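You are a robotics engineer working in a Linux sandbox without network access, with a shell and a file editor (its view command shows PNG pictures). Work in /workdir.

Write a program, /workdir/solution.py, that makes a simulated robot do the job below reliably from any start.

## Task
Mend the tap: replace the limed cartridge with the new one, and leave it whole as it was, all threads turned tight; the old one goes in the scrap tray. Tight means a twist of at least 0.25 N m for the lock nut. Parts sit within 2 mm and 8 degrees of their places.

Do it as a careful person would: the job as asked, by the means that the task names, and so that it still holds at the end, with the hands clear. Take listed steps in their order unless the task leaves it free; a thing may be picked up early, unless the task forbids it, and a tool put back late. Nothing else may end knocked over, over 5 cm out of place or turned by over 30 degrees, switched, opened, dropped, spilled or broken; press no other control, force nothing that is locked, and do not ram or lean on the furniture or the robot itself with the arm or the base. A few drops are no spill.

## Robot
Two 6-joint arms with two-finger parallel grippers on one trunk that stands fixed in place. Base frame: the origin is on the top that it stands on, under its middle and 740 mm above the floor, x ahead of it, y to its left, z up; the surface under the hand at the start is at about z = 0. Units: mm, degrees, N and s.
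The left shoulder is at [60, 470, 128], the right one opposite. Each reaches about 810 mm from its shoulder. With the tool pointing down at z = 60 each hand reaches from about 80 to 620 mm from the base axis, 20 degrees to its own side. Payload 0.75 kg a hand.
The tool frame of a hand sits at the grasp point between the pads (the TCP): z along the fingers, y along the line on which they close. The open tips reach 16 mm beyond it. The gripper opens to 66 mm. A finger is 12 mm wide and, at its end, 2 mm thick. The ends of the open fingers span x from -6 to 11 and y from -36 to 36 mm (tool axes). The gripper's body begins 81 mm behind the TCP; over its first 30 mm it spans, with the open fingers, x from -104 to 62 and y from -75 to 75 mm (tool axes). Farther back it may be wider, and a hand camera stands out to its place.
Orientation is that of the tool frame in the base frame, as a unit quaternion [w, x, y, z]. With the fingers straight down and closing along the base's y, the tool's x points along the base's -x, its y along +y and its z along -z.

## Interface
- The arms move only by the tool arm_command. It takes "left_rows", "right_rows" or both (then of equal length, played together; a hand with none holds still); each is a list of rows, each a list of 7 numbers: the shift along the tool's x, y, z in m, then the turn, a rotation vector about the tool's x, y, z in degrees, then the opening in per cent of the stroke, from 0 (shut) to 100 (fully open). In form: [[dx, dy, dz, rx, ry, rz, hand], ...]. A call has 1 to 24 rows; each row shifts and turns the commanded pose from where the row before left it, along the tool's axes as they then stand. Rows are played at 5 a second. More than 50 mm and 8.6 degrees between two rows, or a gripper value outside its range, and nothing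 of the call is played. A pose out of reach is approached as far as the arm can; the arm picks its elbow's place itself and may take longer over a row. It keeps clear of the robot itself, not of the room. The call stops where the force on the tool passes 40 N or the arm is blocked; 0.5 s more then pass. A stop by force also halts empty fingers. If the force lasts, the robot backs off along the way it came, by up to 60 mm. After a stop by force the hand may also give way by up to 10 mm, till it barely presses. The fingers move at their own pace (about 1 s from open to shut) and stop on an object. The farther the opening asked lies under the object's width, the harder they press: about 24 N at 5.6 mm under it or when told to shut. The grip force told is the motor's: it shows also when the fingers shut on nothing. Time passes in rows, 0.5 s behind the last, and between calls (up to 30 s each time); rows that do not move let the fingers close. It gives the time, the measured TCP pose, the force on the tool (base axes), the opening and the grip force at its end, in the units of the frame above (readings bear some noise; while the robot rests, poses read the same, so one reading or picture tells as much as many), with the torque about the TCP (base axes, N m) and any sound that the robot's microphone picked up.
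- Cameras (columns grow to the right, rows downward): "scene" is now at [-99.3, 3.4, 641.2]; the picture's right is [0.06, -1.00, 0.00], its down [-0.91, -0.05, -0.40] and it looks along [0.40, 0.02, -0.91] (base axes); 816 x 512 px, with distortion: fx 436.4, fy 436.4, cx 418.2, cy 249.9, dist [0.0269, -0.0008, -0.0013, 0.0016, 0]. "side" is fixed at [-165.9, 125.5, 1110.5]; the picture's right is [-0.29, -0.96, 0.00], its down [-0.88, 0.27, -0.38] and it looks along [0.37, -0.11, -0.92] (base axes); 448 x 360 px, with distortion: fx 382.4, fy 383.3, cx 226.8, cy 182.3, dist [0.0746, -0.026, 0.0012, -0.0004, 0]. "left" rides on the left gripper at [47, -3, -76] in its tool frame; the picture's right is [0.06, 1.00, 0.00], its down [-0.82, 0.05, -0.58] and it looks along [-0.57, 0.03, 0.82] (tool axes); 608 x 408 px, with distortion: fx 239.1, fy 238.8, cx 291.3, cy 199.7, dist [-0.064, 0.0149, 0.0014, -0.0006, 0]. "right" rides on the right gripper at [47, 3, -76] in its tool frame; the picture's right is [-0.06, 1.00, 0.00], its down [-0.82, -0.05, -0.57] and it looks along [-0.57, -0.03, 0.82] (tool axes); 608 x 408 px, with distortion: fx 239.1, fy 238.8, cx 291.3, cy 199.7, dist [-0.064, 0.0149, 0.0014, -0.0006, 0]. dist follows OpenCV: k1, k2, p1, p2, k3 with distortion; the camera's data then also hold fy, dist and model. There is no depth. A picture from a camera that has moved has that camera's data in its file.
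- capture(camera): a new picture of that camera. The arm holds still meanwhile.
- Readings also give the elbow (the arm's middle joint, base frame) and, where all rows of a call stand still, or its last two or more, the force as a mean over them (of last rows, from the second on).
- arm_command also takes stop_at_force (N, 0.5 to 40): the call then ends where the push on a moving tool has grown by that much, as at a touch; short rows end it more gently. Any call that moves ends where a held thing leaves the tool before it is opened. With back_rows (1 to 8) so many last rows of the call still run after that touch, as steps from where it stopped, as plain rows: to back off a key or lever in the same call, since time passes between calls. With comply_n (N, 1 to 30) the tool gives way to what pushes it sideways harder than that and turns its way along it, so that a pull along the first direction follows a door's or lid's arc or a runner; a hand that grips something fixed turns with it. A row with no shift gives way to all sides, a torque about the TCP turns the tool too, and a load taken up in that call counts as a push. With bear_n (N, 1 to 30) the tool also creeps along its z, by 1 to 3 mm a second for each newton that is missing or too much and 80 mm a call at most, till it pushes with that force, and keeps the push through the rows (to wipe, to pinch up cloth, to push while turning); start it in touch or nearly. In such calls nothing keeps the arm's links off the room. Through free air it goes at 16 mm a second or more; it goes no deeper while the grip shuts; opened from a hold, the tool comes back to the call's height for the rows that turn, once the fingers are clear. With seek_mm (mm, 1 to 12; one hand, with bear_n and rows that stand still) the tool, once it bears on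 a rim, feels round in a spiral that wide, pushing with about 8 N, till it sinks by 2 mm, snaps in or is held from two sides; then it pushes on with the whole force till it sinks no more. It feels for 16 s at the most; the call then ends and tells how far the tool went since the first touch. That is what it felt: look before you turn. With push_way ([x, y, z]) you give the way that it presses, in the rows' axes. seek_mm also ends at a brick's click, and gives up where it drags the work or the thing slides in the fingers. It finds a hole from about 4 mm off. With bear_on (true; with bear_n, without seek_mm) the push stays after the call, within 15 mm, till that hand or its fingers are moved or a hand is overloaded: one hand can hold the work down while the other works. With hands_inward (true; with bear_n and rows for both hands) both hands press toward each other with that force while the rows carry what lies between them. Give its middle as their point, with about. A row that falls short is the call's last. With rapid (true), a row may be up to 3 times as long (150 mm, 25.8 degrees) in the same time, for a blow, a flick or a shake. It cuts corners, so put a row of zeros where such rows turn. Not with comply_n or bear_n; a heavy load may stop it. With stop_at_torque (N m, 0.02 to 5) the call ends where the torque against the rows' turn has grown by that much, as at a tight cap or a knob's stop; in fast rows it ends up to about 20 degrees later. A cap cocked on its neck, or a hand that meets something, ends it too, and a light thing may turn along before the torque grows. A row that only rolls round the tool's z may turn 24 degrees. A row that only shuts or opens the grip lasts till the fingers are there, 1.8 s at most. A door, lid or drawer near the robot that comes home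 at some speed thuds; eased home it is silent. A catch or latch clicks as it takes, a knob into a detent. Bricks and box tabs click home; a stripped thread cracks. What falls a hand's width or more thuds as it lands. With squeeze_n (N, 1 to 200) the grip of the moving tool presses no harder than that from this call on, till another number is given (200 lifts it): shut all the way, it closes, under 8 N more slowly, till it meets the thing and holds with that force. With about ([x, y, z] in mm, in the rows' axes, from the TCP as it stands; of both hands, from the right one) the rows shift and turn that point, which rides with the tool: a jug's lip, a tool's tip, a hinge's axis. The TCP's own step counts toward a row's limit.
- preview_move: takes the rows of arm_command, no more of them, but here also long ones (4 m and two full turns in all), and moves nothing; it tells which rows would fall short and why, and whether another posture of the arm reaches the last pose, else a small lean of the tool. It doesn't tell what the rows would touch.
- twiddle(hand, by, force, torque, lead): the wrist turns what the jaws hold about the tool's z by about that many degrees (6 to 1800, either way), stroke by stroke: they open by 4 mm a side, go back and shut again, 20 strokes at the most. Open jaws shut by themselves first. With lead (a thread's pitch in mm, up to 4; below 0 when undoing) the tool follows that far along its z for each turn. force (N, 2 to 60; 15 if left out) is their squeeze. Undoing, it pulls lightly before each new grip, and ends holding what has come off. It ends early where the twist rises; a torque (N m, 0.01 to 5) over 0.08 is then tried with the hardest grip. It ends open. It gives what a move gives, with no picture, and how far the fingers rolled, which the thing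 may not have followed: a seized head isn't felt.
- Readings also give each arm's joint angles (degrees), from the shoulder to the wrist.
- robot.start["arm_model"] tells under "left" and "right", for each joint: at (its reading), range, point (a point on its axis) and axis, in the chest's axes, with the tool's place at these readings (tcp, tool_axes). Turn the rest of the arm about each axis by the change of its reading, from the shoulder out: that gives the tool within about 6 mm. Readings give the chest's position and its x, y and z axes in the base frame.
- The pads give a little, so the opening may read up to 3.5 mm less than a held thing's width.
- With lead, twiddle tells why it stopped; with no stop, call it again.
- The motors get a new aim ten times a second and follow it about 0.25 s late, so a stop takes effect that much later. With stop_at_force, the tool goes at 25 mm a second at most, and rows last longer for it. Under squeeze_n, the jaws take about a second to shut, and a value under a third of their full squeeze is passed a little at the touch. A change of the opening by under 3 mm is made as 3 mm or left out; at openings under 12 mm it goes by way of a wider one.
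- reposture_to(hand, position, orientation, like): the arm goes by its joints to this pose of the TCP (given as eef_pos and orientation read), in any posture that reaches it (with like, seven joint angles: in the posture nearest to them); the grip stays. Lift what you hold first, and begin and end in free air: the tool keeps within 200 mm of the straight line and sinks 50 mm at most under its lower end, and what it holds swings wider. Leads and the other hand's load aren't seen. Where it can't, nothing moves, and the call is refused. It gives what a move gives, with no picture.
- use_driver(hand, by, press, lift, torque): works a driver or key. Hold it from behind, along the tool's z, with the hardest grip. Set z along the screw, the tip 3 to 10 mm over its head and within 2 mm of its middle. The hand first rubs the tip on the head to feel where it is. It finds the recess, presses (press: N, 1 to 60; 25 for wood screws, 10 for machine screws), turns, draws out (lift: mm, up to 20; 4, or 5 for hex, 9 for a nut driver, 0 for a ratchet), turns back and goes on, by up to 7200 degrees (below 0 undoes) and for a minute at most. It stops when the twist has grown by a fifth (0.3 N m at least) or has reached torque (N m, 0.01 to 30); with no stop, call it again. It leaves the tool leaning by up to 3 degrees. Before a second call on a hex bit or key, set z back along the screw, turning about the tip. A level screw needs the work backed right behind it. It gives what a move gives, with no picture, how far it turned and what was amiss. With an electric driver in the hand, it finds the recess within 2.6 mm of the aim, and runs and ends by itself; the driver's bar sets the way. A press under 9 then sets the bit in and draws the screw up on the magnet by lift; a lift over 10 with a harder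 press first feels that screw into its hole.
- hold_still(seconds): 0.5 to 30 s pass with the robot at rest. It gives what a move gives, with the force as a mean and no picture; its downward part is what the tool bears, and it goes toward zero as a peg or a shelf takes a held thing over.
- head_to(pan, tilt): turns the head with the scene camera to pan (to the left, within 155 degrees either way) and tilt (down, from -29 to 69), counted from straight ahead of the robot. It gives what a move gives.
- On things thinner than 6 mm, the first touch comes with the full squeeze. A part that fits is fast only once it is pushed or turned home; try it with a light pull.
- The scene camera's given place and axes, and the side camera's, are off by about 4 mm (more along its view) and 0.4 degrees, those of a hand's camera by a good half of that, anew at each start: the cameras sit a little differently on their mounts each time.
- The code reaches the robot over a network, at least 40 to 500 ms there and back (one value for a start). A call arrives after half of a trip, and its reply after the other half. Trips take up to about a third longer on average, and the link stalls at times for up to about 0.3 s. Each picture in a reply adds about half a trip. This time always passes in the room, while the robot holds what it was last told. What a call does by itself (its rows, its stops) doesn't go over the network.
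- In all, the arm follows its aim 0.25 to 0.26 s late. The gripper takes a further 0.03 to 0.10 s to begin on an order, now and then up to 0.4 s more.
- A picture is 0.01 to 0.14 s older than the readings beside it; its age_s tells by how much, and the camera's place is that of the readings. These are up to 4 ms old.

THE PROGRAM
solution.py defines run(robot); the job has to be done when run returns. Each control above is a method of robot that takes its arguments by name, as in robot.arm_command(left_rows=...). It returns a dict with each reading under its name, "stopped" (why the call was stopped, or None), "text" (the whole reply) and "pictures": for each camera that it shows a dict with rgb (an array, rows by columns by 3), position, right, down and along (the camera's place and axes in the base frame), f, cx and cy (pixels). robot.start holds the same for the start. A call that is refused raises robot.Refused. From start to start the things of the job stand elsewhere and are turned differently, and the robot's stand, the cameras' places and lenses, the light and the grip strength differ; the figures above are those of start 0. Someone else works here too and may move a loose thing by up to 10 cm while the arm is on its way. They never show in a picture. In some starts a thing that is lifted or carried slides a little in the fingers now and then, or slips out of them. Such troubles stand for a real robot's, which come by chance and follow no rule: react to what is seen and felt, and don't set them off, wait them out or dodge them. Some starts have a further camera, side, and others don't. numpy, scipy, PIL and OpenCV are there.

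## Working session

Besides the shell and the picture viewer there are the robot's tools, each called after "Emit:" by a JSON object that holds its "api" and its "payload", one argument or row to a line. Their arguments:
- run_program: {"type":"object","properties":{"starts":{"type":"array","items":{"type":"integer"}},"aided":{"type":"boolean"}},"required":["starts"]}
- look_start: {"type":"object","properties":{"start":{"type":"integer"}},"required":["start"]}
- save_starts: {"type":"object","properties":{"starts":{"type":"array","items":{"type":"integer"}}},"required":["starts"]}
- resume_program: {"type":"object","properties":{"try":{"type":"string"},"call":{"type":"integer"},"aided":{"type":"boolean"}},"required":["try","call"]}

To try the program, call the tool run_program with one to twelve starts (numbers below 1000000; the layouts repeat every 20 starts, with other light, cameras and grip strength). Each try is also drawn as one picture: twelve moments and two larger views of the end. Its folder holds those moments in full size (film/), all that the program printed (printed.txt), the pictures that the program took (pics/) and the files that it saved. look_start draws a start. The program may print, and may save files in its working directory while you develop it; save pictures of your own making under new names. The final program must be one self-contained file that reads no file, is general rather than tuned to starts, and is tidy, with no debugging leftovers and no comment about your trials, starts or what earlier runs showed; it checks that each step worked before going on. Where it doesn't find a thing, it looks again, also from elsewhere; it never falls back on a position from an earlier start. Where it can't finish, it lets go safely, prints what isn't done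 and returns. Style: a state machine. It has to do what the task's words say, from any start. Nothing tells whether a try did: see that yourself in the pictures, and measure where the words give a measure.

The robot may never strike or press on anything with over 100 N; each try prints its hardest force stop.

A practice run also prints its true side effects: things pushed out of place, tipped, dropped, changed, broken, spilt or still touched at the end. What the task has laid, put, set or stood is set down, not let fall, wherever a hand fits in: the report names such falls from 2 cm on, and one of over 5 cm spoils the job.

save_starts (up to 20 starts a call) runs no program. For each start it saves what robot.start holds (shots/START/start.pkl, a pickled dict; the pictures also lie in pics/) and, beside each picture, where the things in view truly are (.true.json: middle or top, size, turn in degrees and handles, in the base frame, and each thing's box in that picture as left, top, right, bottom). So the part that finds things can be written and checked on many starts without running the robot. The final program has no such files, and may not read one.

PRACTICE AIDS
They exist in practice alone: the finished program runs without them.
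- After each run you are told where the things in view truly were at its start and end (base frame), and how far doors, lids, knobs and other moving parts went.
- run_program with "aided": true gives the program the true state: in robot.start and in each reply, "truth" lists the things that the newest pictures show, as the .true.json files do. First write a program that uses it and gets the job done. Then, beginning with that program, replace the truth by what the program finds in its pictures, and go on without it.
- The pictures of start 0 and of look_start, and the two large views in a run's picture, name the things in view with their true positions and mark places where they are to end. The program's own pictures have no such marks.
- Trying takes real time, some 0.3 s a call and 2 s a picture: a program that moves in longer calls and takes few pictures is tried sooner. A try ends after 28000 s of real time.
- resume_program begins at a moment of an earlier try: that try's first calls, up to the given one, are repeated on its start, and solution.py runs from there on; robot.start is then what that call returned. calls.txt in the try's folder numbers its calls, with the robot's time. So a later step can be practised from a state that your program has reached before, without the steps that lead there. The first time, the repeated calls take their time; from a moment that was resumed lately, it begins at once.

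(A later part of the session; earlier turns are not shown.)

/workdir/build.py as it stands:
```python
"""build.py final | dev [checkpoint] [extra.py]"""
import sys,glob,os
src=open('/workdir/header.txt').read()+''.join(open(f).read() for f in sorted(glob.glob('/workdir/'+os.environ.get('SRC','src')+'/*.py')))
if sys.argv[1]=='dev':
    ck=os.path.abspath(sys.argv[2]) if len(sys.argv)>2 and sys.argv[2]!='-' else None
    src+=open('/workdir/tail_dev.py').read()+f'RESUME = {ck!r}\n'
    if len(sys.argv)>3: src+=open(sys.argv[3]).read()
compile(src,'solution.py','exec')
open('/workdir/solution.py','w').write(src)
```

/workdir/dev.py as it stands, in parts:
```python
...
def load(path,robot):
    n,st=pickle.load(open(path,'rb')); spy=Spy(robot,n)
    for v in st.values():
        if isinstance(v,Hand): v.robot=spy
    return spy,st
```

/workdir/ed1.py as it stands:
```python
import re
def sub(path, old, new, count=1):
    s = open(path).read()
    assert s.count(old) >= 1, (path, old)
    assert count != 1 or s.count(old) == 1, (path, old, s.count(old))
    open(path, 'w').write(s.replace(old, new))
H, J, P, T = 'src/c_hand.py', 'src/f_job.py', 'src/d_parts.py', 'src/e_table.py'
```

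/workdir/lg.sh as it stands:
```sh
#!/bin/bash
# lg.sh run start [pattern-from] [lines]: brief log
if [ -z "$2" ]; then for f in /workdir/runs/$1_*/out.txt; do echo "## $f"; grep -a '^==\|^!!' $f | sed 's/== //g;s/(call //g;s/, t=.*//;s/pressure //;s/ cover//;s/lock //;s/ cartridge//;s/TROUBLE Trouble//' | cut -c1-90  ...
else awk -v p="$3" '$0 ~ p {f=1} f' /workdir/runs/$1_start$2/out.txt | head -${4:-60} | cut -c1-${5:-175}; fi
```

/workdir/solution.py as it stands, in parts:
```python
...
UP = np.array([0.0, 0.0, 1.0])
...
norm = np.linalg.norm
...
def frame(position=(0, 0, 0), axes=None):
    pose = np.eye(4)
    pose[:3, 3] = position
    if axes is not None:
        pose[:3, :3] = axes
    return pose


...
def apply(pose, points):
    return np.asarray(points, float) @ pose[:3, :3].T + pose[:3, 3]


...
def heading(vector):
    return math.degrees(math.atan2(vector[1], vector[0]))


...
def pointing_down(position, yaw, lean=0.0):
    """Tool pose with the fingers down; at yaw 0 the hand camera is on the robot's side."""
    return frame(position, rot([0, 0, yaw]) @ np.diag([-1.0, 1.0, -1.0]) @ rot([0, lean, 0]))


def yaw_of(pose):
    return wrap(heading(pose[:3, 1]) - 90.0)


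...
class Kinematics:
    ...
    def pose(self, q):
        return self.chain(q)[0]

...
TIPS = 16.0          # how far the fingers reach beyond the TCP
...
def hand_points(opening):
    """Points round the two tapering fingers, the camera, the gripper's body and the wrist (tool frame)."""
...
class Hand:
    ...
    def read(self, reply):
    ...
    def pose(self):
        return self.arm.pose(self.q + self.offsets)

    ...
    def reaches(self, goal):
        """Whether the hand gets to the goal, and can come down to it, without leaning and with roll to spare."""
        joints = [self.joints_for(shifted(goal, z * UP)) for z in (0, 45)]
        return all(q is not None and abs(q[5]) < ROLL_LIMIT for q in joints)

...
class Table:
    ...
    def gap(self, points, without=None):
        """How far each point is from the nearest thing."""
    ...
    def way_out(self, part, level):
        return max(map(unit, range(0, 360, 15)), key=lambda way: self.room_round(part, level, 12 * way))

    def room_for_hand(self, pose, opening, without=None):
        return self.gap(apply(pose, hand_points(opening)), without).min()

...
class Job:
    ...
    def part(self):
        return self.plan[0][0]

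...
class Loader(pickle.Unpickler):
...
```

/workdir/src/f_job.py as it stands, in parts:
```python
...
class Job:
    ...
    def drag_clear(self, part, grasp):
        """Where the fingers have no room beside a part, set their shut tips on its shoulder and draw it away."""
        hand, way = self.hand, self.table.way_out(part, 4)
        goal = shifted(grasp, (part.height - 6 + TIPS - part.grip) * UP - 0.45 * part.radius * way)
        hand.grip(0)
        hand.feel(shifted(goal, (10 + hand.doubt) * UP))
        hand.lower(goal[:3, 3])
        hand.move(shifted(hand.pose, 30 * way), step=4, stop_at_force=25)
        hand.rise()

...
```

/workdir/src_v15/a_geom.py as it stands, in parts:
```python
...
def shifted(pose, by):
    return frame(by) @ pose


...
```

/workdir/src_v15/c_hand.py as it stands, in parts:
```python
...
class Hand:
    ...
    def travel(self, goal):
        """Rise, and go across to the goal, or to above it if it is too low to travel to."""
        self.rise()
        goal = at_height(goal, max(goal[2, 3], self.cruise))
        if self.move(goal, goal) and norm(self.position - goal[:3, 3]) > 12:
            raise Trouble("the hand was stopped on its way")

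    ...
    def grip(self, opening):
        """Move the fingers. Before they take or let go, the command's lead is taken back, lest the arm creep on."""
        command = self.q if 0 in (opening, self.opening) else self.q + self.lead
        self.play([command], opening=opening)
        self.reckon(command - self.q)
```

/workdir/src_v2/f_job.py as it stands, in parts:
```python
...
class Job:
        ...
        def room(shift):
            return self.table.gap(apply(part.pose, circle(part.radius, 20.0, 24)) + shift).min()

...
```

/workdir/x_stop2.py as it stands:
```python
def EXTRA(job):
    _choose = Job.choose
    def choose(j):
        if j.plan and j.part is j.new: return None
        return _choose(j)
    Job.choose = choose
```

Emit:
{"api": "run_program", "payload": {
  "starts": [1041,1042,1043,1045,1047,1050,1052,1053,1055,1056,1057,1059],
  "aided": true
}}

```text
start 1041: the program ran to its end; ended at 388 s after 221 calls; force stops 0; side effects: none; picture: runs/085_start1041/film.png
truly, at the start (base frame, mm): cartridge middle [276.0, 255.0, 40.0], turned -128.0 degrees; dome cover middle [238.0, 120.0, 95.0], turned -90.0 degrees; tap lever middle [204.0, 120.0, 132.0], turned -90.0 degrees; scrap tray top [247.0, -105.0, 4.0], turned -116.0 degrees; toilet roll middle [418.0, -500.0, 49.0], turned -11.0 degrees; leaflet middle [469.0, 132.0, 133.0], turned -85.0 degrees; airer arm middle [498.0, -220.0, 6.0], turned 6.0 degrees
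truly, at the end (base frame, mm): cartridge middle [276.0, 255.0, 40.0], turned -128.0 degrees; pressure ring middle [71.0, 143.0, 5.0], turned -90.0 degrees; dome cover middle [190.0, 239.0, 19.0], turned -91.0 degrees; tap lever middle [86.0, 216.0, 17.0], turned -90.0 degrees; lock nut middle [309.0, 383.0, 15.0], turned -34.0 degrees; limed cartridge middle [252.0, -106.0, 44.0], turned -92.0 degrees; scrap tray top [247.0, -105.0, 4.0], turned -116.0 degrees; toilet roll middle [418.0, -500.0, 49.0], turned -11.0 degrees; airer arm middle [498.0, -220.0, 6.0], turned 6.0 degrees; leaflet middle [469.0, 132.0, 133.0], turned -85.0 degrees
The lever is on the table.
The dome cover is on the table.
The lock nut is on the table.
The pressure ring is on the table.
The limed cartridge is in the tray.

start 1042: the program ran to its end; ended at 394 s after 222 calls; force stops 0; side effects: none; picture: runs/085_start1042/film.png
truly, at the start (base frame, mm): cartridge middle [270.0, 116.0, 40.0], turned -53.0 degrees; dome cover middle [388.0, 70.0, 95.0], turned -90.0 degrees; tap lever middle [354.0, 70.0, 132.0], turned -90.0 degrees; scrap tray top [255.0, -80.0, 4.0], turned -121.0 degrees; scrap tray middle [255.0, -80.0, 15.0], turned -121.0 degrees; leaflet middle [635.0, 14.0, 133.0], turned -91.0 degrees
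truly, at the end (base frame, mm): cartridge middle [270.0, 116.0, 40.0], turned -53.0 degrees; pressure ring middle [174.0, 185.0, 5.0], turned -112.0 degrees; dome cover middle [255.0, 260.0, 19.0], turned -89.0 degrees; tap lever middle [393.0, 238.0, 17.0], turned -91.0 degrees; lock nut middle [363.0, 333.0, 15.0], turned -43.0 degrees; limed cartridge middle [286.0, -69.0, 22.0], turned -94.0 degrees; scrap tray top [255.0, -80.0, 4.0], turned -121.0 degrees; toilet roll middle [568.0, -550.0, 49.0], turned -11.0 degrees
The lever is on the table.
The dome cover is on the table.
The lock nut is on the table.
Setback: the pressure ring slipped.
The pressure ring is on the table.
Setback: dropped low over the tray.
The limed cartridge is in the tray.

start 1043: the program ran to its end; ended at 379 s after 219 calls; force stops 0; side effects: none; picture: runs/085_start1043/film.png
truly, at the start (base frame, mm): cartridge middle [199.0, 155.0, 40.0], turned 49.0 degrees; dome cover middle [338.0, 120.0, 95.0], turned -90.0 degrees; tap lever middle [304.0, 120.0, 132.0], turned -90.0 degrees; scrap tray top [249.0, -147.0, 4.0], turned -61.0 degrees; toilet roll middle [518.0, -500.0, 49.0], turned -11.0 degrees; leaflet middle [564.0, 68.0, 133.0], turned -98.0 degrees
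truly, at the end (base frame, mm): cartridge middle [199.0, 155.0, 40.0], turned 49.0 degrees; pressure ring middle [218.0, 35.0, 5.0], turned -107.0 degrees; dome cover middle [313.0, 359.0, 19.0], turned -90.0 degrees; tap lever middle [329.0, 265.0, 17.0], turned -91.0 degrees; lock nut middle [432.0, 312.0, 15.0], turned -35.0 degrees; limed cartridge middle [256.0, -182.0, 22.0], turned 58.0 degrees; scrap tray top [250.0, -147.0, 4.0], turned -61.0 degrees; toilet roll middle [518.0, -500.0, 49.0], turned -11.0 degrees; scrap tray middle [250.0, -147.0, 15.0], turned -61.0 degrees
The lever is on the table.
The dome cover is on the table.
The lock nut is on the table.
The pressure ring is on the table.
Setback: dropped low over the tray.
The limed cartridge is in the tray.

start 1045: the program ran to its end; ended at 570 s after 268 calls; force stops 0; side effects: none; picture: runs/085_start1045/film.png
truly, at the start (base frame, mm): cartridge middle [145.0, 218.0, 40.0], turned 123.0 degrees; dome cover middle [238.0, 170.0, 95.0], turned -90.0 degrees; tap lever middle [204.0, 170.0, 132.0], turned -90.0 degrees; scrap tray top [151.0, -110.0, 4.0], turned -93.0 degrees; toilet roll middle [418.0, -450.0, 49.0], turned -11.0 degrees; leaflet middle [468.0, 186.0, 133.0], turned -97.0 degrees
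truly, at the end (base frame, mm): cartridge middle [145.0, 218.0, 40.0], turned 123.0 degrees; pressure ring middle [157.0, 50.0, 5.0], turned -90.0 degrees; dome cover middle [218.0, 37.0, 19.0], turned -90.0 degrees; tap lever middle [271.0, 326.0, 17.0], turned -91.0 degrees; lock nut middle [289.0, 50.0, 15.0], turned -33.0 degrees; limed cartridge middle [146.0, -111.0, 44.0], turned -61.0 degrees; scrap tray top [151.0, -110.0, 4.0], turned -93.0 degrees; toilet roll middle [418.0, -450.0, 49.0], turned -11.0 degrees; leaflet middle [468.0, 186.0, 133.0], turned -97.0 degrees
The lever is on the table.
The dome cover is on the table.
The lock nut is on the table.
The pressure ring is on the table.
Setback: dropped high beside the tray.
The limed cartridge is in the tray.

start 1047: the program ran to its end; ended at 580 s after 264 calls; force stops 0; side effects: none; picture: runs/085_start1047/film.png
truly, at the start (base frame, mm): cartridge middle [195.0, 272.0, 40.0], turned -146.0 degrees; dome cover middle [288.0, 120.0, 95.0], turned -90.0 degrees; tap lever middle [254.0, 120.0, 132.0], turned -90.0 degrees; scrap tray top [219.0, -97.0, 4.0], turned -109.0 degrees; toilet roll middle [468.0, -500.0, 49.0], turned -11.0 degrees; leaflet middle [523.0, 124.0, 133.0], turned -98.0 degrees
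truly, at the end (base frame, mm): cartridge middle [195.0, 272.0, 40.0], turned -146.0 degrees; pressure ring middle [395.0, 362.0, 5.0], turned -90.0 degrees; dome cover middle [310.0, 361.0, 19.0], turned -90.0 degrees; tap lever middle [338.0, 266.0, 17.0], turned -91.0 degrees; lock nut middle [96.0, 192.0, 15.0], turned -34.0 degrees; limed cartridge middle [219.0, -94.0, 22.0], turned 89.0 degrees; scrap tray top [219.0, -97.0, 4.0], turned -109.0 degrees; toilet roll middle [468.0, -500.0, 49.0], turned -11.0 degrees; airer arm middle [548.0, -220.0, 6.0], turned 6.0 degrees
The lever is on the table.
The dome cover is on the table.
The lock nut is on the table.
The pressure ring is on the table.
Setback: dropped high beside the tray.
The limed cartridge is in the tray.

start 1050: the program ran to its end; ended at 423 s after 205 calls; force stops 0; side effects: none; picture: runs/085_start1050/film.png
truly, at the start (base frame, mm): cartridge middle [240.0, 143.0, 40.0], turned 48.0 degrees; dome cover middle [338.0, 170.0, 95.0], turned -90.0 degrees; tap lever middle [304.0, 170.0, 132.0], turned -90.0 degrees; scrap tray top [167.0, -73.0, 4.0], turned -87.0 degrees; toilet roll middle [518.0, -450.0, 49.0], turned -11.0 degrees; leaflet middle [567.0, 106.0, 133.0], turned -86.0 degrees
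truly, at the end (base frame, mm): cartridge middle [240.0, 143.0, 40.0], turned 48.0 degrees; pressure ring middle [211.0, 255.0, 5.0], turned -91.0 degrees; dome cover middle [114.0, 209.0, 19.0], turned -89.0 degrees; tap lever middle [298.0, 315.0, 17.0], turned -91.0 degrees; lock nut middle [403.0, 301.0, 15.0], turned -34.0 degrees; limed cartridge middle [169.0, -72.0, 44.0], turned -90.0 degrees; scrap tray top [167.0, -73.0, 4.0], turned -87.0 degrees; scrap tray middle [167.0, -73.0, 15.0], turned -87.0 degrees; toilet roll middle [518.0, -450.0, 49.0], turned -11.0 degrees
The lever is on the table.
The dome cover is on the table.
Setback: the lock nut slipped.
The lock nut is on the table.
The pressure ring is on the table.
The limed cartridge is in the tray.

start 1052: the program ran to its end; ended at 412 s after 225 calls; force stops 0; side effects: none; picture: runs/085_start1052/film.png
truly, at the start (base frame, mm): cartridge middle [82.0, 215.0, 40.0], turned 89.0 degrees; dome cover middle [238.0, 120.0, 95.0], turned -90.0 degrees; tap lever middle [204.0, 120.0, 132.0], turned -90.0 degrees; scrap tray top [168.0, -110.0, 4.0], turned -97.0 degrees; toilet roll middle [418.0, -500.0, 49.0], turned -11.0 degrees; leaflet middle [507.0, 131.0, 133.0], turned -102.0 degrees; airer arm middle [498.0, -220.0, 6.0], turned 6.0 degrees
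truly, at the end (base frame, mm): cartridge middle [82.0, 215.0, 40.0], turned 89.0 degrees; pressure ring middle [400.0, 357.0, 5.0], turned -91.0 degrees; dome cover middle [339.0, 322.0, 19.0], turned -90.0 degrees; tap lever middle [221.0, 262.0, 17.0], turned -90.0 degrees; lock nut middle [336.0, 238.0, 15.0], turned -35.0 degrees; limed cartridge middle [173.0, -114.0, 44.0], turned -95.0 degrees; scrap tray top [168.0, -110.0, 4.0], turned -97.0 degrees; toilet roll middle [418.0, -500.0, 49.0], turned -11.0 degrees; airer arm middle [498.0, -220.0, 6.0], turned 6.0 degrees; leaflet middle [507.0, 131.0, 133.0], turned -102.0 degrees
The lever is on the table.
The dome cover is on the table.
The lock nut is on the table.
The pressure ring is on the table.
The limed cartridge is in the tray.

start 1053: the program ran to its end; ended at 316 s after 188 calls; force stops 0; side effects: none; picture: runs/085_start1053/film.png
truly, at the start (base frame, mm): cartridge middle [221.0, 274.0, 40.0], turned -34.0 degrees; dome cover middle [338.0, 120.0, 95.0], turned -90.0 degrees; tap lever middle [304.0, 120.0, 132.0], turned -90.0 degrees; scrap tray top [172.0, -59.0, 4.0], turned -84.0 degrees; toilet roll middle [518.0, -500.0, 49.0], turned -11.0 degrees
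truly, at the end (base frame, mm): cartridge middle [221.0, 274.0, 40.0], turned -34.0 degrees; pressure ring middle [376.0, 347.0, 5.0], turned -90.0 degrees; dome cover middle [315.0, 372.0, 19.0], turned -90.0 degrees; tap lever middle [366.0, 263.0, 17.0], turned -90.0 degrees; lock nut middle [147.0, 168.0, 15.0], turned -35.0 degrees; limed cartridge middle [192.0, -43.0, 44.0], turned -87.0 degrees; scrap tray top [172.0, -59.0, 4.0], turned -84.0 degrees; scrap tray middle [172.0, -59.0, 15.0], turned -84.0 degrees; toilet roll middle [518.0, -500.0, 49.0], turned -11.0 degrees; leaflet middle [551.0, 73.0, 133.0], turned -93.0 degrees
The lever is on the table.
The dome cover is on the table.
The lock nut is on the table.
The pressure ring is on the table.
Setback: dropped low over the tray.
The limed cartridge is in the tray.

start 1055: the program ran to its end; ended at 1974 s after 951 calls; force stops 0; side effects: mx limed was dropped, not set down; picture: runs/085_start1055/film.png
truly, at the start (base frame, mm): cartridge middle [189.0, 105.0, 40.0], turned 149.0 degrees; dome cover middle [238.0, 20.0, 95.0], turned -90.0 degrees; tap lever middle [204.0, 20.0, 132.0], turned -90.0 degrees; scrap tray top [206.0, -158.0, 4.0], turned -127.0 degrees; scrap tray middle [206.0, -158.0, 15.0], turned -127.0 degrees; leaflet middle [477.0, 121.0, 133.0], turned -104.0 degrees; airer arm middle [498.0, -320.0, 6.0], turned 6.0 degrees
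truly, at the end (base frame, mm): cartridge middle [189.0, 105.0, 40.0], turned 149.0 degrees; pressure ring middle [57.0, 200.0, 5.0], turned -90.0 degrees; dome cover middle [295.0, 163.0, 19.0], turned -90.0 degrees; tap lever middle [191.0, 235.0, 17.0], turned -90.0 degrees; lock nut middle [307.0, 297.0, 15.0], turned -39.0 degrees; limed cartridge middle [72.0, -24.0, 18.0], turned -13.0 degrees; scrap tray top [206.0, -158.0, 4.0], turned -127.0 degrees; toilet roll middle [418.0, -600.0, 49.0], turned -11.0 degrees; airer arm middle [498.0, -320.0, 6.0], turned 6.0 degrees; scrap tray middle [206.0, -158.0, 15.0], turned -127.0 degrees; leaflet middle [477.0, 121.0, 133.0], turned -104.0 degrees
The lever is on the table.
The dome cover is on the table.
The lock nut is on the table.
The pressure ring is on the table.
Setback: the limed cartridge is no longer where it was.
Setback: dropped high beside the tray.
Setback: something is in the way to the limed cartridge.
Setback: the limed cartridge lay too close to its neighbour.
Setback: something is in the way to the limed cartridge.
Setback: something is in the way to the limed cartridge.
Setback: something is in the way to the limed cartridge.
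Setback: the limed cartridge lay too close to its neighbour.
Setback: something is in the way to the limed cartridge.
Setback: the limed cartridge lay too close to its neighbour.
Setback: something is in the way to the limed cartridge.
Setback: the limed cartridge lay too close to its neighbour.
Not done: limed cartridge to the tray, new cartridge to the tap, pressure ring to the tap, lock nut to the tap, dome cover to the tap, lever to the tap.

start 1056: the program ran to its end; ended at 379 s after 211 calls; force stops 0; side effects: none; picture: runs/085_start1056/film.png
truly, at the start (base frame, mm): cartridge middle [303.0, 162.0, 40.0], turned 114.0 degrees; dome cover middle [288.0, 20.0, 95.0], turned -90.0 degrees; tap lever middle [254.0, 20.0, 132.0], turned -90.0 degrees; scrap tray top [208.0, -261.0, 4.0], turned -78.0 degrees; scrap tray middle [208.0, -261.0, 15.0], turned -78.0 degrees; leaflet middle [520.0, -36.0, 133.0], turned -111.0 degrees
truly, at the end (base frame, mm): cartridge middle [303.0, 162.0, 40.0], turned 114.0 degrees; pressure ring middle [206.0, 235.0, 5.0], turned -90.0 degrees; dome cover middle [399.0, 221.0, 19.0], turned -90.0 degrees; tap lever middle [129.0, 153.0, 17.0], turned -91.0 degrees; lock nut middle [290.0, 307.0, 15.0], turned -36.0 degrees; limed cartridge middle [206.0, -247.0, 44.0], turned -86.0 degrees; scrap tray top [208.0, -261.0, 4.0], turned -78.0 degrees; toilet roll middle [468.0, -600.0, 49.0], turned -11.0 degrees; scrap tray middle [208.0, -261.0, 15.0], turned -78.0 degrees; airer arm middle [548.0, -320.0, 6.0], turned 6.0 degrees
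The lever is on the table.
The dome cover is on the table.
The lock nut is on the table.
The pressure ring is on the table.
Setback: dropped low over the tray.
The limed cartridge is in the tray.

start 1057: the program ran to its end; ended at 316 s after 180 calls; force stops 0; side effects: none; picture: runs/085_start1057/film.png
truly, at the start (base frame, mm): cartridge middle [207.0, 380.0, 40.0], turned -162.0 degrees; dome cover middle [288.0, 170.0, 95.0], turned -90.0 degrees; tap lever middle [254.0, 170.0, 132.0], turned -90.0 degrees; scrap tray top [194.0, -15.0, 4.0], turned -96.0 degrees; toilet roll middle [468.0, -450.0, 49.0], turned -11.0 degrees; leaflet middle [500.0, 221.0, 133.0], turned -93.0 degrees
truly, at the end (base frame, mm): cartridge middle [207.0, 380.0, 40.0], turned -162.0 degrees; dome cover middle [110.0, 206.0, 19.0], turned -90.0 degrees; tap lever middle [269.0, 301.0, 17.0], turned -89.0 degrees; limed cartridge middle [166.0, 37.0, 28.0], turned -142.0 degrees; scrap tray top [194.0, -15.0, 4.0], turned -96.0 degrees; scrap tray middle [194.0, -15.0, 15.0], turned -96.0 degrees; toilet roll middle [468.0, -450.0, 49.0], turned -11.0 degrees; leaflet middle [500.0, 221.0, 133.0], turned -93.0 degrees; airer arm middle [548.0, -170.0, 6.0], turned 6.0 degrees
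The lever is on the table.
The dome cover is on the table.
The lock nut is on the table.
The pressure ring is on the table.
Setback: dropped low over the tray.
The limed cartridge is in the tray.

start 1059: the program ran to its end; ended at 384 s after 213 calls; force stops 0; side effects: none; picture: runs/085_start1059/film.png
truly, at the start (base frame, mm): cartridge middle [216.0, 109.0, 40.0], turned -117.0 degrees; dome cover middle [288.0, 20.0, 95.0], turned -90.0 degrees; tap lever middle [254.0, 20.0, 132.0], turned -90.0 degrees; scrap tray top [174.0, -204.0, 4.0], turned -102.0 degrees; scrap tray middle [174.0, -204.0, 15.0], turned -102.0 degrees; leaflet middle [571.0, 116.0, 133.0], turned -86.0 degrees
truly, at the end (base frame, mm): cartridge middle [216.0, 109.0, 40.0], turned -117.0 degrees; pressure ring middle [122.0, 185.0, 5.0], turned -90.0 degrees; dome cover middle [217.0, 246.0, 19.0], turned -90.0 degrees; tap lever middle [354.0, 189.0, 17.0], turned -92.0 degrees; lock nut middle [324.0, 285.0, 15.0], turned -41.0 degrees; limed cartridge middle [226.0, -159.0, 33.0], turned -85.0 degrees; scrap tray top [175.0, -204.0, 4.0], turned -102.0 degrees; toilet roll middle [468.0, -600.0, 49.0], turned -11.0 degrees; airer arm middle [548.0, -320.0, 6.0], turned 6.0 degrees; scrap tray middle [175.0, -204.0, 15.0], turned -102.0 degrees
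The lever is on the table.
The dome cover is on the table.
The lock nut is on the table.
The pressure ring is on the table.
Setback: dropped low over the tray.
The limed cartridge is in the tray.
```

```bash
cd /workdir; for s in 1057 1059 1055; do echo "## $s"; grep -a -A14 '!! DROP' runs/085_start$s/out.txt | grep -a '^==\|^!!\|LOOK\|something\|find_tray' | cut -c1-130 | sed 's/  */ /g'; done; for f in runs/085_*/out.txt; do echo -n "${f:14:4}:"; grep -a -c 'COME_OVER' $f; done | tr '\n' ' '; python3 - <<'E'
import cv2,glob,numpy as np,re
ims=[]
for s in (1057,1059):
    f=sorted(glob.glob(f'/workdir/runs/085_start{s}/snap_*.png'))[-1]; ims.append(cv2.resize(cv2.imread(f),(456,306)))
f=sorted(glob.glob('/workdir/runs/085_start1055/snap_*.png'))[-2]; ims.append(cv2.resize(cv2.imread(f),(456,306)))
cv2.imwrite('/workdir/v/m.png',np.hstack(ims))
E
```

```text
## 1057
!! DROP low [-94.3 -186.1 108.5][-0. 0.2] y-178.3
!! TROUBLE Slip dropped low over the tray
== after_slip limed cartridge (call 173, t=305)
== search_table limed cartridge (call 176, t=311)
 [180] LOOK limed cartridge=[-119.7 -132.5 28. ]/-142.0/t78
 find_tray [-94.9 -186.6 0.][0. 0.] y84.0
 something_in True 
## 1059
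!! DROP low [-112.9 -221.6 108.4][-0.4 0.3] y-179.1
!! TROUBLE Slip dropped low over the tray
== after_slip limed cartridge (call 204, t=368)
== search_table limed cartridge (call 207, t=373)
 [211] LOOK limed cartridge=[ -58. -176.7 33. ]/-85.0/t68
 find_tray [-113.8 -207.2 0.][0. 0.] y78.0
 something_in True 
## 1055
!! DROP high [-71.9 -53.1 161.8][0.1 0.2] y-177.5
!! TROUBLE Slip dropped high beside the tray
== after_slip limed cartridge (call 230, t=451)
== search_table limed cartridge (call 233, t=455)
 [237] LOOK limed cartridge=[-170.9 -42.7 18. ]/-13.0/t90
 find_tray [-32.1 -180.8 0.][0. 0.] y54.0
 something_in False 
 [241] LOOK limed cartridge=[-170.9 -42.7 18. ]/-13.0/t90
1041:1 1042:1 1043:1 1045:2 1047:2 1050:1 1052:1 1053:1 1055:1 1056:1 1057:1 1059:1 
```

View /workdir/v/m.png

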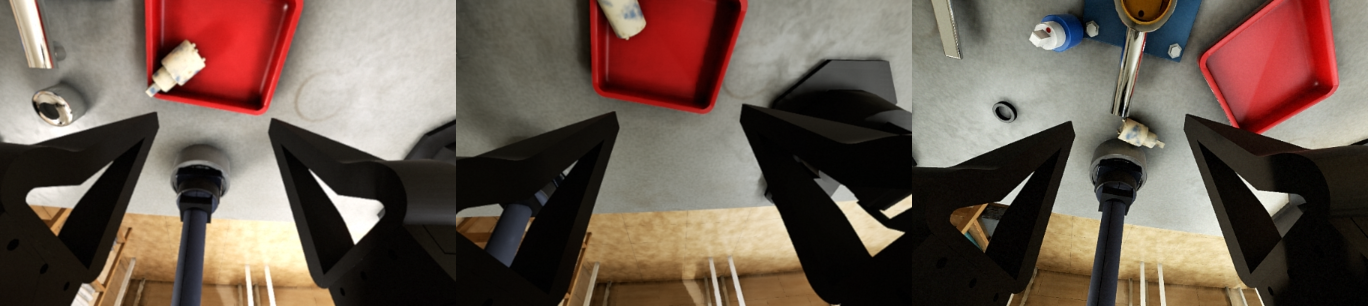

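```bash
cd /workdir && ./lg.sh 085 | grep -A1 1055 | tail -1 | cut -c200-1000; ./lg.sh 085 1055 'fetch limed cartridge .call 2[4-9]' 22 170 | sed 's/  */ /g'; echo ...; grep -a -B14 -m1 'lay too close' runs/085_start1055/out.txt | cut -c1-190 | sed 's/  */ /g'; ls runs/085_start1055/ck_* | xargs -n1 basename | tr '\n' ' '
```

```text
 178;!!  the limed is no longer where it was;recover limed 189;search_table limed 191;fetch limed 206;scrap limed 226;!! DROP high [-71.9 -53.1 161.8][0.1 0.2] y-177.5;!! TROUBLE Slip dropped high beside the tray;after_slip limed 230;search_table limed 233;fetch limed 257;!!  something is in the way to the limed;recover limed 269;search_table limed 271;fetch limed 331;!!  the limed lay too close to its neighbour;recover limed 346;search_table limed 347;fetch limed 410;!!  something is in the way to the limed;recover limed 418;search_table limed 420;fetch limed 484;!!  something is in the way to the limed;recover limed 492;search_table limed 494;fetch limed 553;!!  something is in the way to the limed;recover limed 565;search_table limed 567;fetch limed 627;!!  the limed lay too close to its
== fetch limed cartridge (call 257, t=507)
 [258] r1 opening=66 [-73.4 -12.2 179.5][0. -0.4] y-169.5 F=[-2 -6 -2] Mz=-0.06 w=66.1 
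 [259] r2 [-76. -5.4 180.1][0.1 -0.] y-164.7 F=[-2 -9 -3] Mz=-0.08 w=66.1 
 [261] LOOK limed cartridge=[-170.9 -42.7 18. ]/-13.0/t90
 sight_fallen limed cartridge: [-161. -27.9 -3.2][-0.2 -0.8] y75.4 
 [262] r23 [-162. -26.2 181.][0. -0.1] y75.5 F=[1 8 1] Mz=0.09 w=66.1 
 [263] r8 sforce=12 [-158.8 -26.5 74.6][0.1 0.1] y75.2 F=[0 2 3] Mz=-0.08 w=66.1 
 [265] LOOK limed cartridge=[-170.9 -42.7 18. ]/-13.0/t90
 sight_fallen limed cartridge: [-164.5 -27.8 -0.4][0.3 1.3] y76.6 
 [266] r1 opening=52 [-158.4 -26.6 72.6][0.1 0.2] y75.2 F=[-1 2 2] Mz=-0.09 w=52.1 
 [267] r2 sforce=12 [-160.4 -26.6 64.][0.1 -0.] y75.9 F=[1 0 2] Mz=-0.07 w=52.1 {'right hand out of reach, approached as far as the arm can': "row 2 (row 2: the arm woul
 [268] r1 sforce=15 [-160.4 -26.7 63.8][0.1 -0.] y75.9 F=[0 0 2] Mz=-0.06 w=52.1 {'right hand out of reach, approached as far as the arm can': "row 1 (row 1: the arm wou
 [269] r1 sforce=19 [-160.5 -26.8 63.6][0.1 -0.1] y75.9 F=[1 1 3] Mz=-0.09 w=52.1 {'right hand out of reach, approached as far as the arm can': "row 1 (row 1: the arm wo
!! TROUBLE Trouble something is in the way to the limed cartridge
== recover limed cartridge (call 269, t=531)
 [270] r1 opening=66.1 [-158.7 -27.6 62.3][0.3 -0.4] y75.9 F=[1 0 3] Mz=-0.03 w=65.8 
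 [271] r13 [-160.2 -28.9 178.7][0.1 -0.6] y76.1 F=[ 0 -2 -4] Mz=-0.08 w=66.1 
== search_table limed cartridge (call 271, t=536)
 [272] r1 opening=66 [-160.2 -28.7 179.5][0.1 -0.5] y76.1 F=[ 0 -1 -3] Mz=-0.07 w=66.1 
 [273] r8 [-23.1 -155.8 184.][-0.7 0.6] y75.9 F=[2 5 2] Mz=-0.05 w=66.1 
 [275] LOOK limed cartridge=[-170.9 -42.7 18. ]/-13.0/t90
 find_tray [-32.1 -177.8 0.][0. 0.] y54.0
...
 [333] r3 [-77.2 -6.4 184.2][0.1 0.4] y-164.7 F=[-1 -9 -3] Mz=-0.11 w=66.1 
 [335] LOOK limed cartridge=[-170.9 -42.7 18. ]/-13.0/t90
 sight_fallen limed cartridge: [-161.9 -28.3 -4.4][-0.2 -0.8] y75.6 
 [336] r23 [-161.4 -26.2 179.1][0.2 -0.5] y76.3 F=[0 8 2] Mz=0.07 w=66.1 
 [337] r8 sforce=12 [-159.9 -27. 74.7][-0.1 0.6] y75.3 F=[0 1 1] Mz=0.06 w=66.1 
 [339] LOOK limed cartridge=[-170.9 -42.7 18. ]/-13.0/t90
 sight_fallen limed cartridge: [-164.5 -27.7 -0.6][0.2 0.7] y76.8 
 [340] r1 opening=0 [-159.7 -27.5 73.2][0. 0.5] y75.2 F=[1 1 0] Mz=0.03 w=0.0 
 [341] r2 sforce=12 [-163.6 -27.8 70.2][0. 0.] y75.6 F=[-1 -6 0] Mz=0.03 w=0.0 {'right hand out of reach, approached as far as the arm can': "row 1 (row 1: the arm would meet the robot's b
 [342] r2 sforce=15 [-163.7 -27.3 70.2][0. 0.2] y75.7 F=[ 0 -5 0] Mz=0.06 w=0.0 {'right hand out of reach, approached as far as the arm can': "row 1 (row 1: the arm would meet the robot's 
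 [343] r2 sforce=19 [-163.7 -27.1 70.3][0. 0.2] y75.7 F=[ 0 -4 1] Mz=0.0 w=0.0 {'right hand out of reach, approached as far as the arm can': "row 1 (row 1: the arm would meet the robot's b
 [344] r2 [-163.8 -27. 70.4][0. 0.2] y75.7 F=[ 0 -4 0] Mz=-0.02 w=0.0 {'right hand out of reach, approached as far as the arm can': "row 1 (row 1: the arm would meet the robot's body; sho
 [345] r8 sforce=25 [-135.6 -27.9 69.7][0.1 -0.1] y75.7 F=[ 0 -6 -2] Mz=-0.07 w=0.0 
 [346] r12 [-135. -29.9 179.2][0.1 -0.6] y75.6 F=[ 0 0 -3] Mz=-0.1 w=0.0 
!! TROUBLE Trouble the limed cartridge lay too close to its neighbour
ck_027.pkl ck_048.pkl ck_070.pkl ck_112.pkl ck_131.pkl ck_157.pkl ck_166.pkl ck_178.pkl ck_189.pkl ck_191.pkl ck_206.pkl ck_226.pkl ck_233.pkl ck_257.pkl ck_269.pkl ck_271.pkl ck_331.pkl ck_346.pkl ck_347.pkl ck_410.pkl ck_418.pkl ck_420.pkl ck_484.pkl ck_492.pkl ck_494.pkl ck_553.pkl ck_565.pkl ck_567.pkl ck_627.pkl ck_642.pkl ck_643.pkl ck_706.pkl ck_718.pkl ck_720.pkl ck_780.pkl ck_795.pkl ck_796.pkl ck_856.pkl ck_868.pkl ck_870.pkl ck_934.pkl 
```

```bash
cd /workdir && grep -a -m1 -o "row 1 (row 1: the arm would meet.*" runs/085_start1055/out.txt | cut -c1-260; python3 build.py dev - && cat > t79.py <<'E'
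import pickle, sys, glob, numpy as np
exec(open('solution.py').read())
for ck in ['runs/085_start1055/ck_331.pkl']+sorted(glob.glob('runs/079_start827/ck_*.pkl'))[-6:]:
    n,job=Loader(open(ck,'rb')).load(); part=job.part; t=job.table
    if part.pose is None or norm(part.pose[:2,3])>130: continue
    way=t.way_out(part,4); tips=apply(part.pose,(part.height-6)*UP)-0.45*part.radius*way
    print(ck,part.name,part.pose[:3,3].round(),round(yaw_of(part.pose)),'way',round(heading(way)))
    for h in job.hands:
        res=[]
        for turn in range(-180,180,20):
            for lean in (0,15,25,35,-15,-25,-35):
                g=pointing_down(tips,heading(way)+turn,lean)@frame(-TIPS*UP)
                res.append((round(t.room_for_hand(g,0,part),1),round(t.gap(apply(g,hand_points(0)[32:]),part).min(),1),turn,lean,h.reaches(g)))
        print(h.side,[tuple(map(float,r[:4])) for r in sorted(res,reverse=True) if r[4]][:6])
E
python3 t79.py
```

```text
row 1 (row 1: the arm would meet the robot's body; short by 11.0 mm and 1.0 degrees)"}
runs/085_start1055/ck_331.pkl limed cartridge [ 82. -10.  -4.] 75 way -30
left [(14.0, 15.2, -20.0, 35.0), (2.0, 2.0, 0.0, 35.0), (1.8, 1.8, 0.0, 25.0), (1.7, 1.7, -180.0, -35.0), (-2.6, -2.6, 20.0, 25.0), (-4.4, -4.4, 20.0, 15.0)]
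right [(14.0, 15.2, -20.0, 35.0), (2.0, 2.0, 0.0, 35.0), (1.8, 1.8, 0.0, 25.0), (1.7, 1.7, -180.0, -35.0), (-2.6, -2.6, 20.0, 25.0), (-4.4, -4.4, 20.0, 15.0)]
```

```bash
cd /workdir && cp -r src src_v16 && python3 - <<'E'
from ed1 import *
sub(J, '''        hand, way = self.hand, self.table.way_out(part, 4)
        goal = shifted(grasp, (part.height - 6 + TIPS - part.grip) * UP - 0.45 * part.radius * way)
        hand.grip(0)
''', '''        def room(pose):
            return self.table.room_for_hand(pose, 0, part)

        hand, way = self.hand, self.table.way_out(part, 4)
        goal = shifted(grasp, (part.height - 6 + TIPS - part.grip) * UP - 0.45 * part.radius * way)
        hand.grip(0)
        if room(goal) < -4:
            leaning = [pointing_down(apply(goal, TIPS * UP), heading(way) + turn, lean) @ frame(-TIPS * UP)
                       for turn, lean in itertools.product(range(-40, 41, 10), (25, 35))]
            goal = max([goal, *filter(hand.reaches, leaning)], key=room)
            hand.travel(goal)
''')
E
awk 'length>120' src/*.py; python3 build.py dev runs/085_start1055/ck_331.pkl x_stop2.py
```

```text
(no output)
```

Emit:
{"api": "resume_program", "payload": {
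  "try": "085_start1055",
  "call": 331,
  "aided": true
}}

```text
start 1055: the program ran to its end; ended at 945 s after 138 calls; force stops 0; side effects: none; picture: runs/086_start1055/film.png
truly, at the start (base frame, mm): cartridge middle [189.0, 105.0, 40.0], turned 149.0 degrees; dome cover middle [238.0, 20.0, 95.0], turned -90.0 degrees; tap lever middle [204.0, 20.0, 132.0], turned -90.0 degrees; scrap tray top [206.0, -158.0, 4.0], turned -127.0 degrees; scrap tray middle [206.0, -158.0, 15.0], turned -127.0 degrees; leaflet middle [477.0, 121.0, 133.0], turned -104.0 degrees; airer arm middle [498.0, -320.0, 6.0], turned 6.0 degrees
truly, at the end (base frame, mm): cartridge middle [189.0, 105.0, 40.0], turned 149.0 degrees; pressure ring middle [57.0, 200.0, 5.0], turned -90.0 degrees; dome cover middle [295.0, 163.0, 19.0], turned -90.0 degrees; tap lever middle [191.0, 235.0, 17.0], turned -90.0 degrees; lock nut middle [307.0, 297.0, 15.0], turned -39.0 degrees; limed cartridge middle [213.0, -158.0, 22.0], turned 90.0 degrees; scrap tray top [206.0, -158.0, 4.0], turned -127.0 degrees; toilet roll middle [418.0, -600.0, 49.0], turned -11.0 degrees; airer arm middle [498.0, -320.0, 6.0], turned 6.0 degrees; scrap tray middle [206.0, -158.0, 15.0], turned -127.0 degrees; leaflet middle [477.0, 121.0, 133.0], turned -104.0 degrees
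Setback: the limed cartridge lay too close to its neighbour.
The limed cartridge is in the tray.
```

```bash
cd /workdir && ./lg.sh 086; ./lg.sh 086 1055 'opening=0' 24 150 | sed 's/  */ /g;s/{.*//'; grep -a -c 'lay too close' runs/0[5-7]*/out.txt | grep -v ':0' | tr '\n' ' '
```

```text
## /workdir/runs/086_start1055/out.txt
fetch limed 331;!!  the limed lay too close to its neighbour;recover limed 354;search_table limed 355;fetch limed 428;scrap limed 447;check_tray limed 464;
 [340] r1 opening=0 [-159.7 -26.6 74.][0. 0.4] y74.9 F=[1 3 0] Mz=-0.01 w=0.0 
 [341] r12 [-159.2 -26.8 176.3][0.1 -0.3] y74.9 F=[ 0 0 -3] Mz=0.02 w=0.0 
 [342] r17 [-162.4 -33. 184.6][-25.4 21.4] y-39.9 F=[2 6 0] Mz=0.11 w=0.0 
 [343] r16 sforce=12 [-165.4 -29.4 66.9][-25.3 21.6] y-40.1 F=[0 2 2] Mz=0.0 w=0.0 
 [344] r2 [-166.3 -31.6 62.][-25.1 20.8] y-39.4 F=[ 0 -1 2] Mz=-0.13 w=0.0 
 [345] r2 [-165.1 -31.9 58.6][-24.8 20.9] y-39.0 F=[0 2 2] Mz=-0.02 w=0.0 
 [346] r2 [-164.4 -30.8 55.6][-24.6 21.] y-39.2 F=[0 0 2] Mz=0.02 w=0.0 
 [347] r2 [-164.6 -31.1 54.6][-24.7 20.9] y-39.1 F=[ 0 -2 2] Mz=0.02 w=0.0 
 [348] r2 [-164.6 -31.7 52.5][-24.6 20.8] y-39.0 F=[0 1 2] Mz=-0.12 w=0.0 
 [349] r2 [-163.9 -31.9 50.][-24.4 20.9] y-39.2 F=[2 0 3] Mz=0.06 w=0.0 
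 [350] r2 [-164.2 -31.7 47.2][-24.5 20.8] y-39.2 F=[0 1 3] Mz=0.01 w=0.0 
 [351] r2 [-164.7 -31.4 47.][-24.5 20.9] y-39.2 F=[0 0 4] Mz=0.02 w=0.0 
 [352] r2 [-165.3 -31.8 42.1][-24.5 20.8] y-39.0 F=[0 1 3] Mz=-0.04 w=0.0 
 [353] r8 sforce=25 [-134.3 -32.3 41.6][-24.5 20.9] y-39.4 F=[-2 -5 1] Mz=-0.13 w=0.0 
 [354] r15 [-135.2 -34. 178.4][-24.4 20.4] y-39.1 F=[ 0 -1 -4] Mz=0.06 w=0.0 
!! TROUBLE Trouble the limed cartridge lay too close to its neighbour
== recover limed cartridge (call 354, t=706)
 [355] r1 opening=14 [-135.4 -33.4 178.9][-24.4 20.6] y-39.2 F=[1 4 0] Mz=-0.02 w=14.0 
== search_table limed cartridge (call 355, t=707)
 [356] r1 opening=66 [-135.6 -33.7 178.9][-24.5 20.6] y-39.1 F=[0 2 0] Mz=-0.01 w=65.5 
 [357] r8 [-13.8 -192.6 183.4][-0.2 0.6] y-39.2 F=[2 5 1] Mz=-0.06 w=65.5 
 [359] LOOK
 find_tray [-29.1 -180.8 0.][0. 0.] y54.0
 something_in False 
runs/063_start406/out.txt:1 runs/074_start715/out.txt:1 runs/076_start718/out.txt:1 
```

```bash
cd /workdir && python3 build.py final && python3 unused.py; awk 'length>120' solution.py; cp -r src src_v17; cp solution.py solution_v17.py; diff solution_v15.py solution.py
```

```text
210a211,214
>     def hide(self, corners, camera):
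>         """Mark the pixels that a convex thing covers."""
>         cv2.fillConvexPoly(self.free, cv2.convexHull(self.project(corners, camera).astype(np.int32)), 0)
> 
213,214c217
<             points = [tip + way * up for tip, way in finger_lines(side, opening) for up in range(-1, 80, 10)]
<             cv2.fillConvexPoly(self.free, cv2.convexHull(self.project(points, mount).astype(np.int32)), 0)
---
>             self.hide([tip + way * up for tip, way in finger_lines(side, opening) for up in range(-1, 80, 10)], mount)
1820a1824,1826
>         def room(pose):
>             return self.table.room_for_hand(pose, 0, part)
> 
1823a1830,1834
>         if room(goal) < -4:
>             leaning = [pointing_down(apply(goal, TIPS * UP), heading(way) + turn, lean) @ frame(-TIPS * UP)
>                        for turn, lean in itertools.product(range(-40, 41, 10), (25, 35))]
>             goal = max([goal, *filter(hand.reaches, leaning)], key=room)
>             hand.travel(goal)
1858c1869,1870
<         hand.travel(goal)
---
>         if norm((hand.pose - goal)[:2, 3]) > 8 or turn_between(hand.pose, goal) > 5:
>             hand.travel(goal)
1897a1910,1924
>     def come_over(self, spot):
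>         """Bring the limed cartridge over a spot in the tray: from the side and just over the rim, if there is room."""
>         hand, part, table = self.hand, self.old, self.table
>         end, grip = at_height(spot, TRAY_RIM + 16), inv(part.held)
>         for turn in (0, 20, -20, 40, -40, 60, -60, 80, -80):
>             start = shifted(end, 135 * unit(heading(hand.position - end[:3, 3]) + turn))
>             points = np.vstack([part.footprint(), apply(grip, hand_points(part.width))])
>             room = min(table.gap(apply(pose, points), "tray").min() for pose in np.linspace(start, end, 6))
>             if room > 20 and hand.reaches(start @ grip):
>                 hand.travel(start @ grip)
>                 if hand.feel(start @ grip, step=15) and not hand.move(end @ grip, end @ grip, step=15):
>                     return
>                 break
>         hand.travel(end @ grip)
> 
1911,1912c1938,1941
<             hand.travel(spot @ inv(part.held))
<             tray = find_tray(hand.look(), spot[:3, 3], 130)
---
>             self.come_over(spot)
>             view = hand.look()
>             view.hide(apply(part.held, np.vstack([part.footprint(), part.footprint() + part.grip * UP])), hand.mount)
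>             tray = find_tray(view, spot[:3, 3], 130)
1917c1946
<             if moved < 12 + 1.5 * hand.doubt:
---
>             if moved < 18 + hand.doubt:
```

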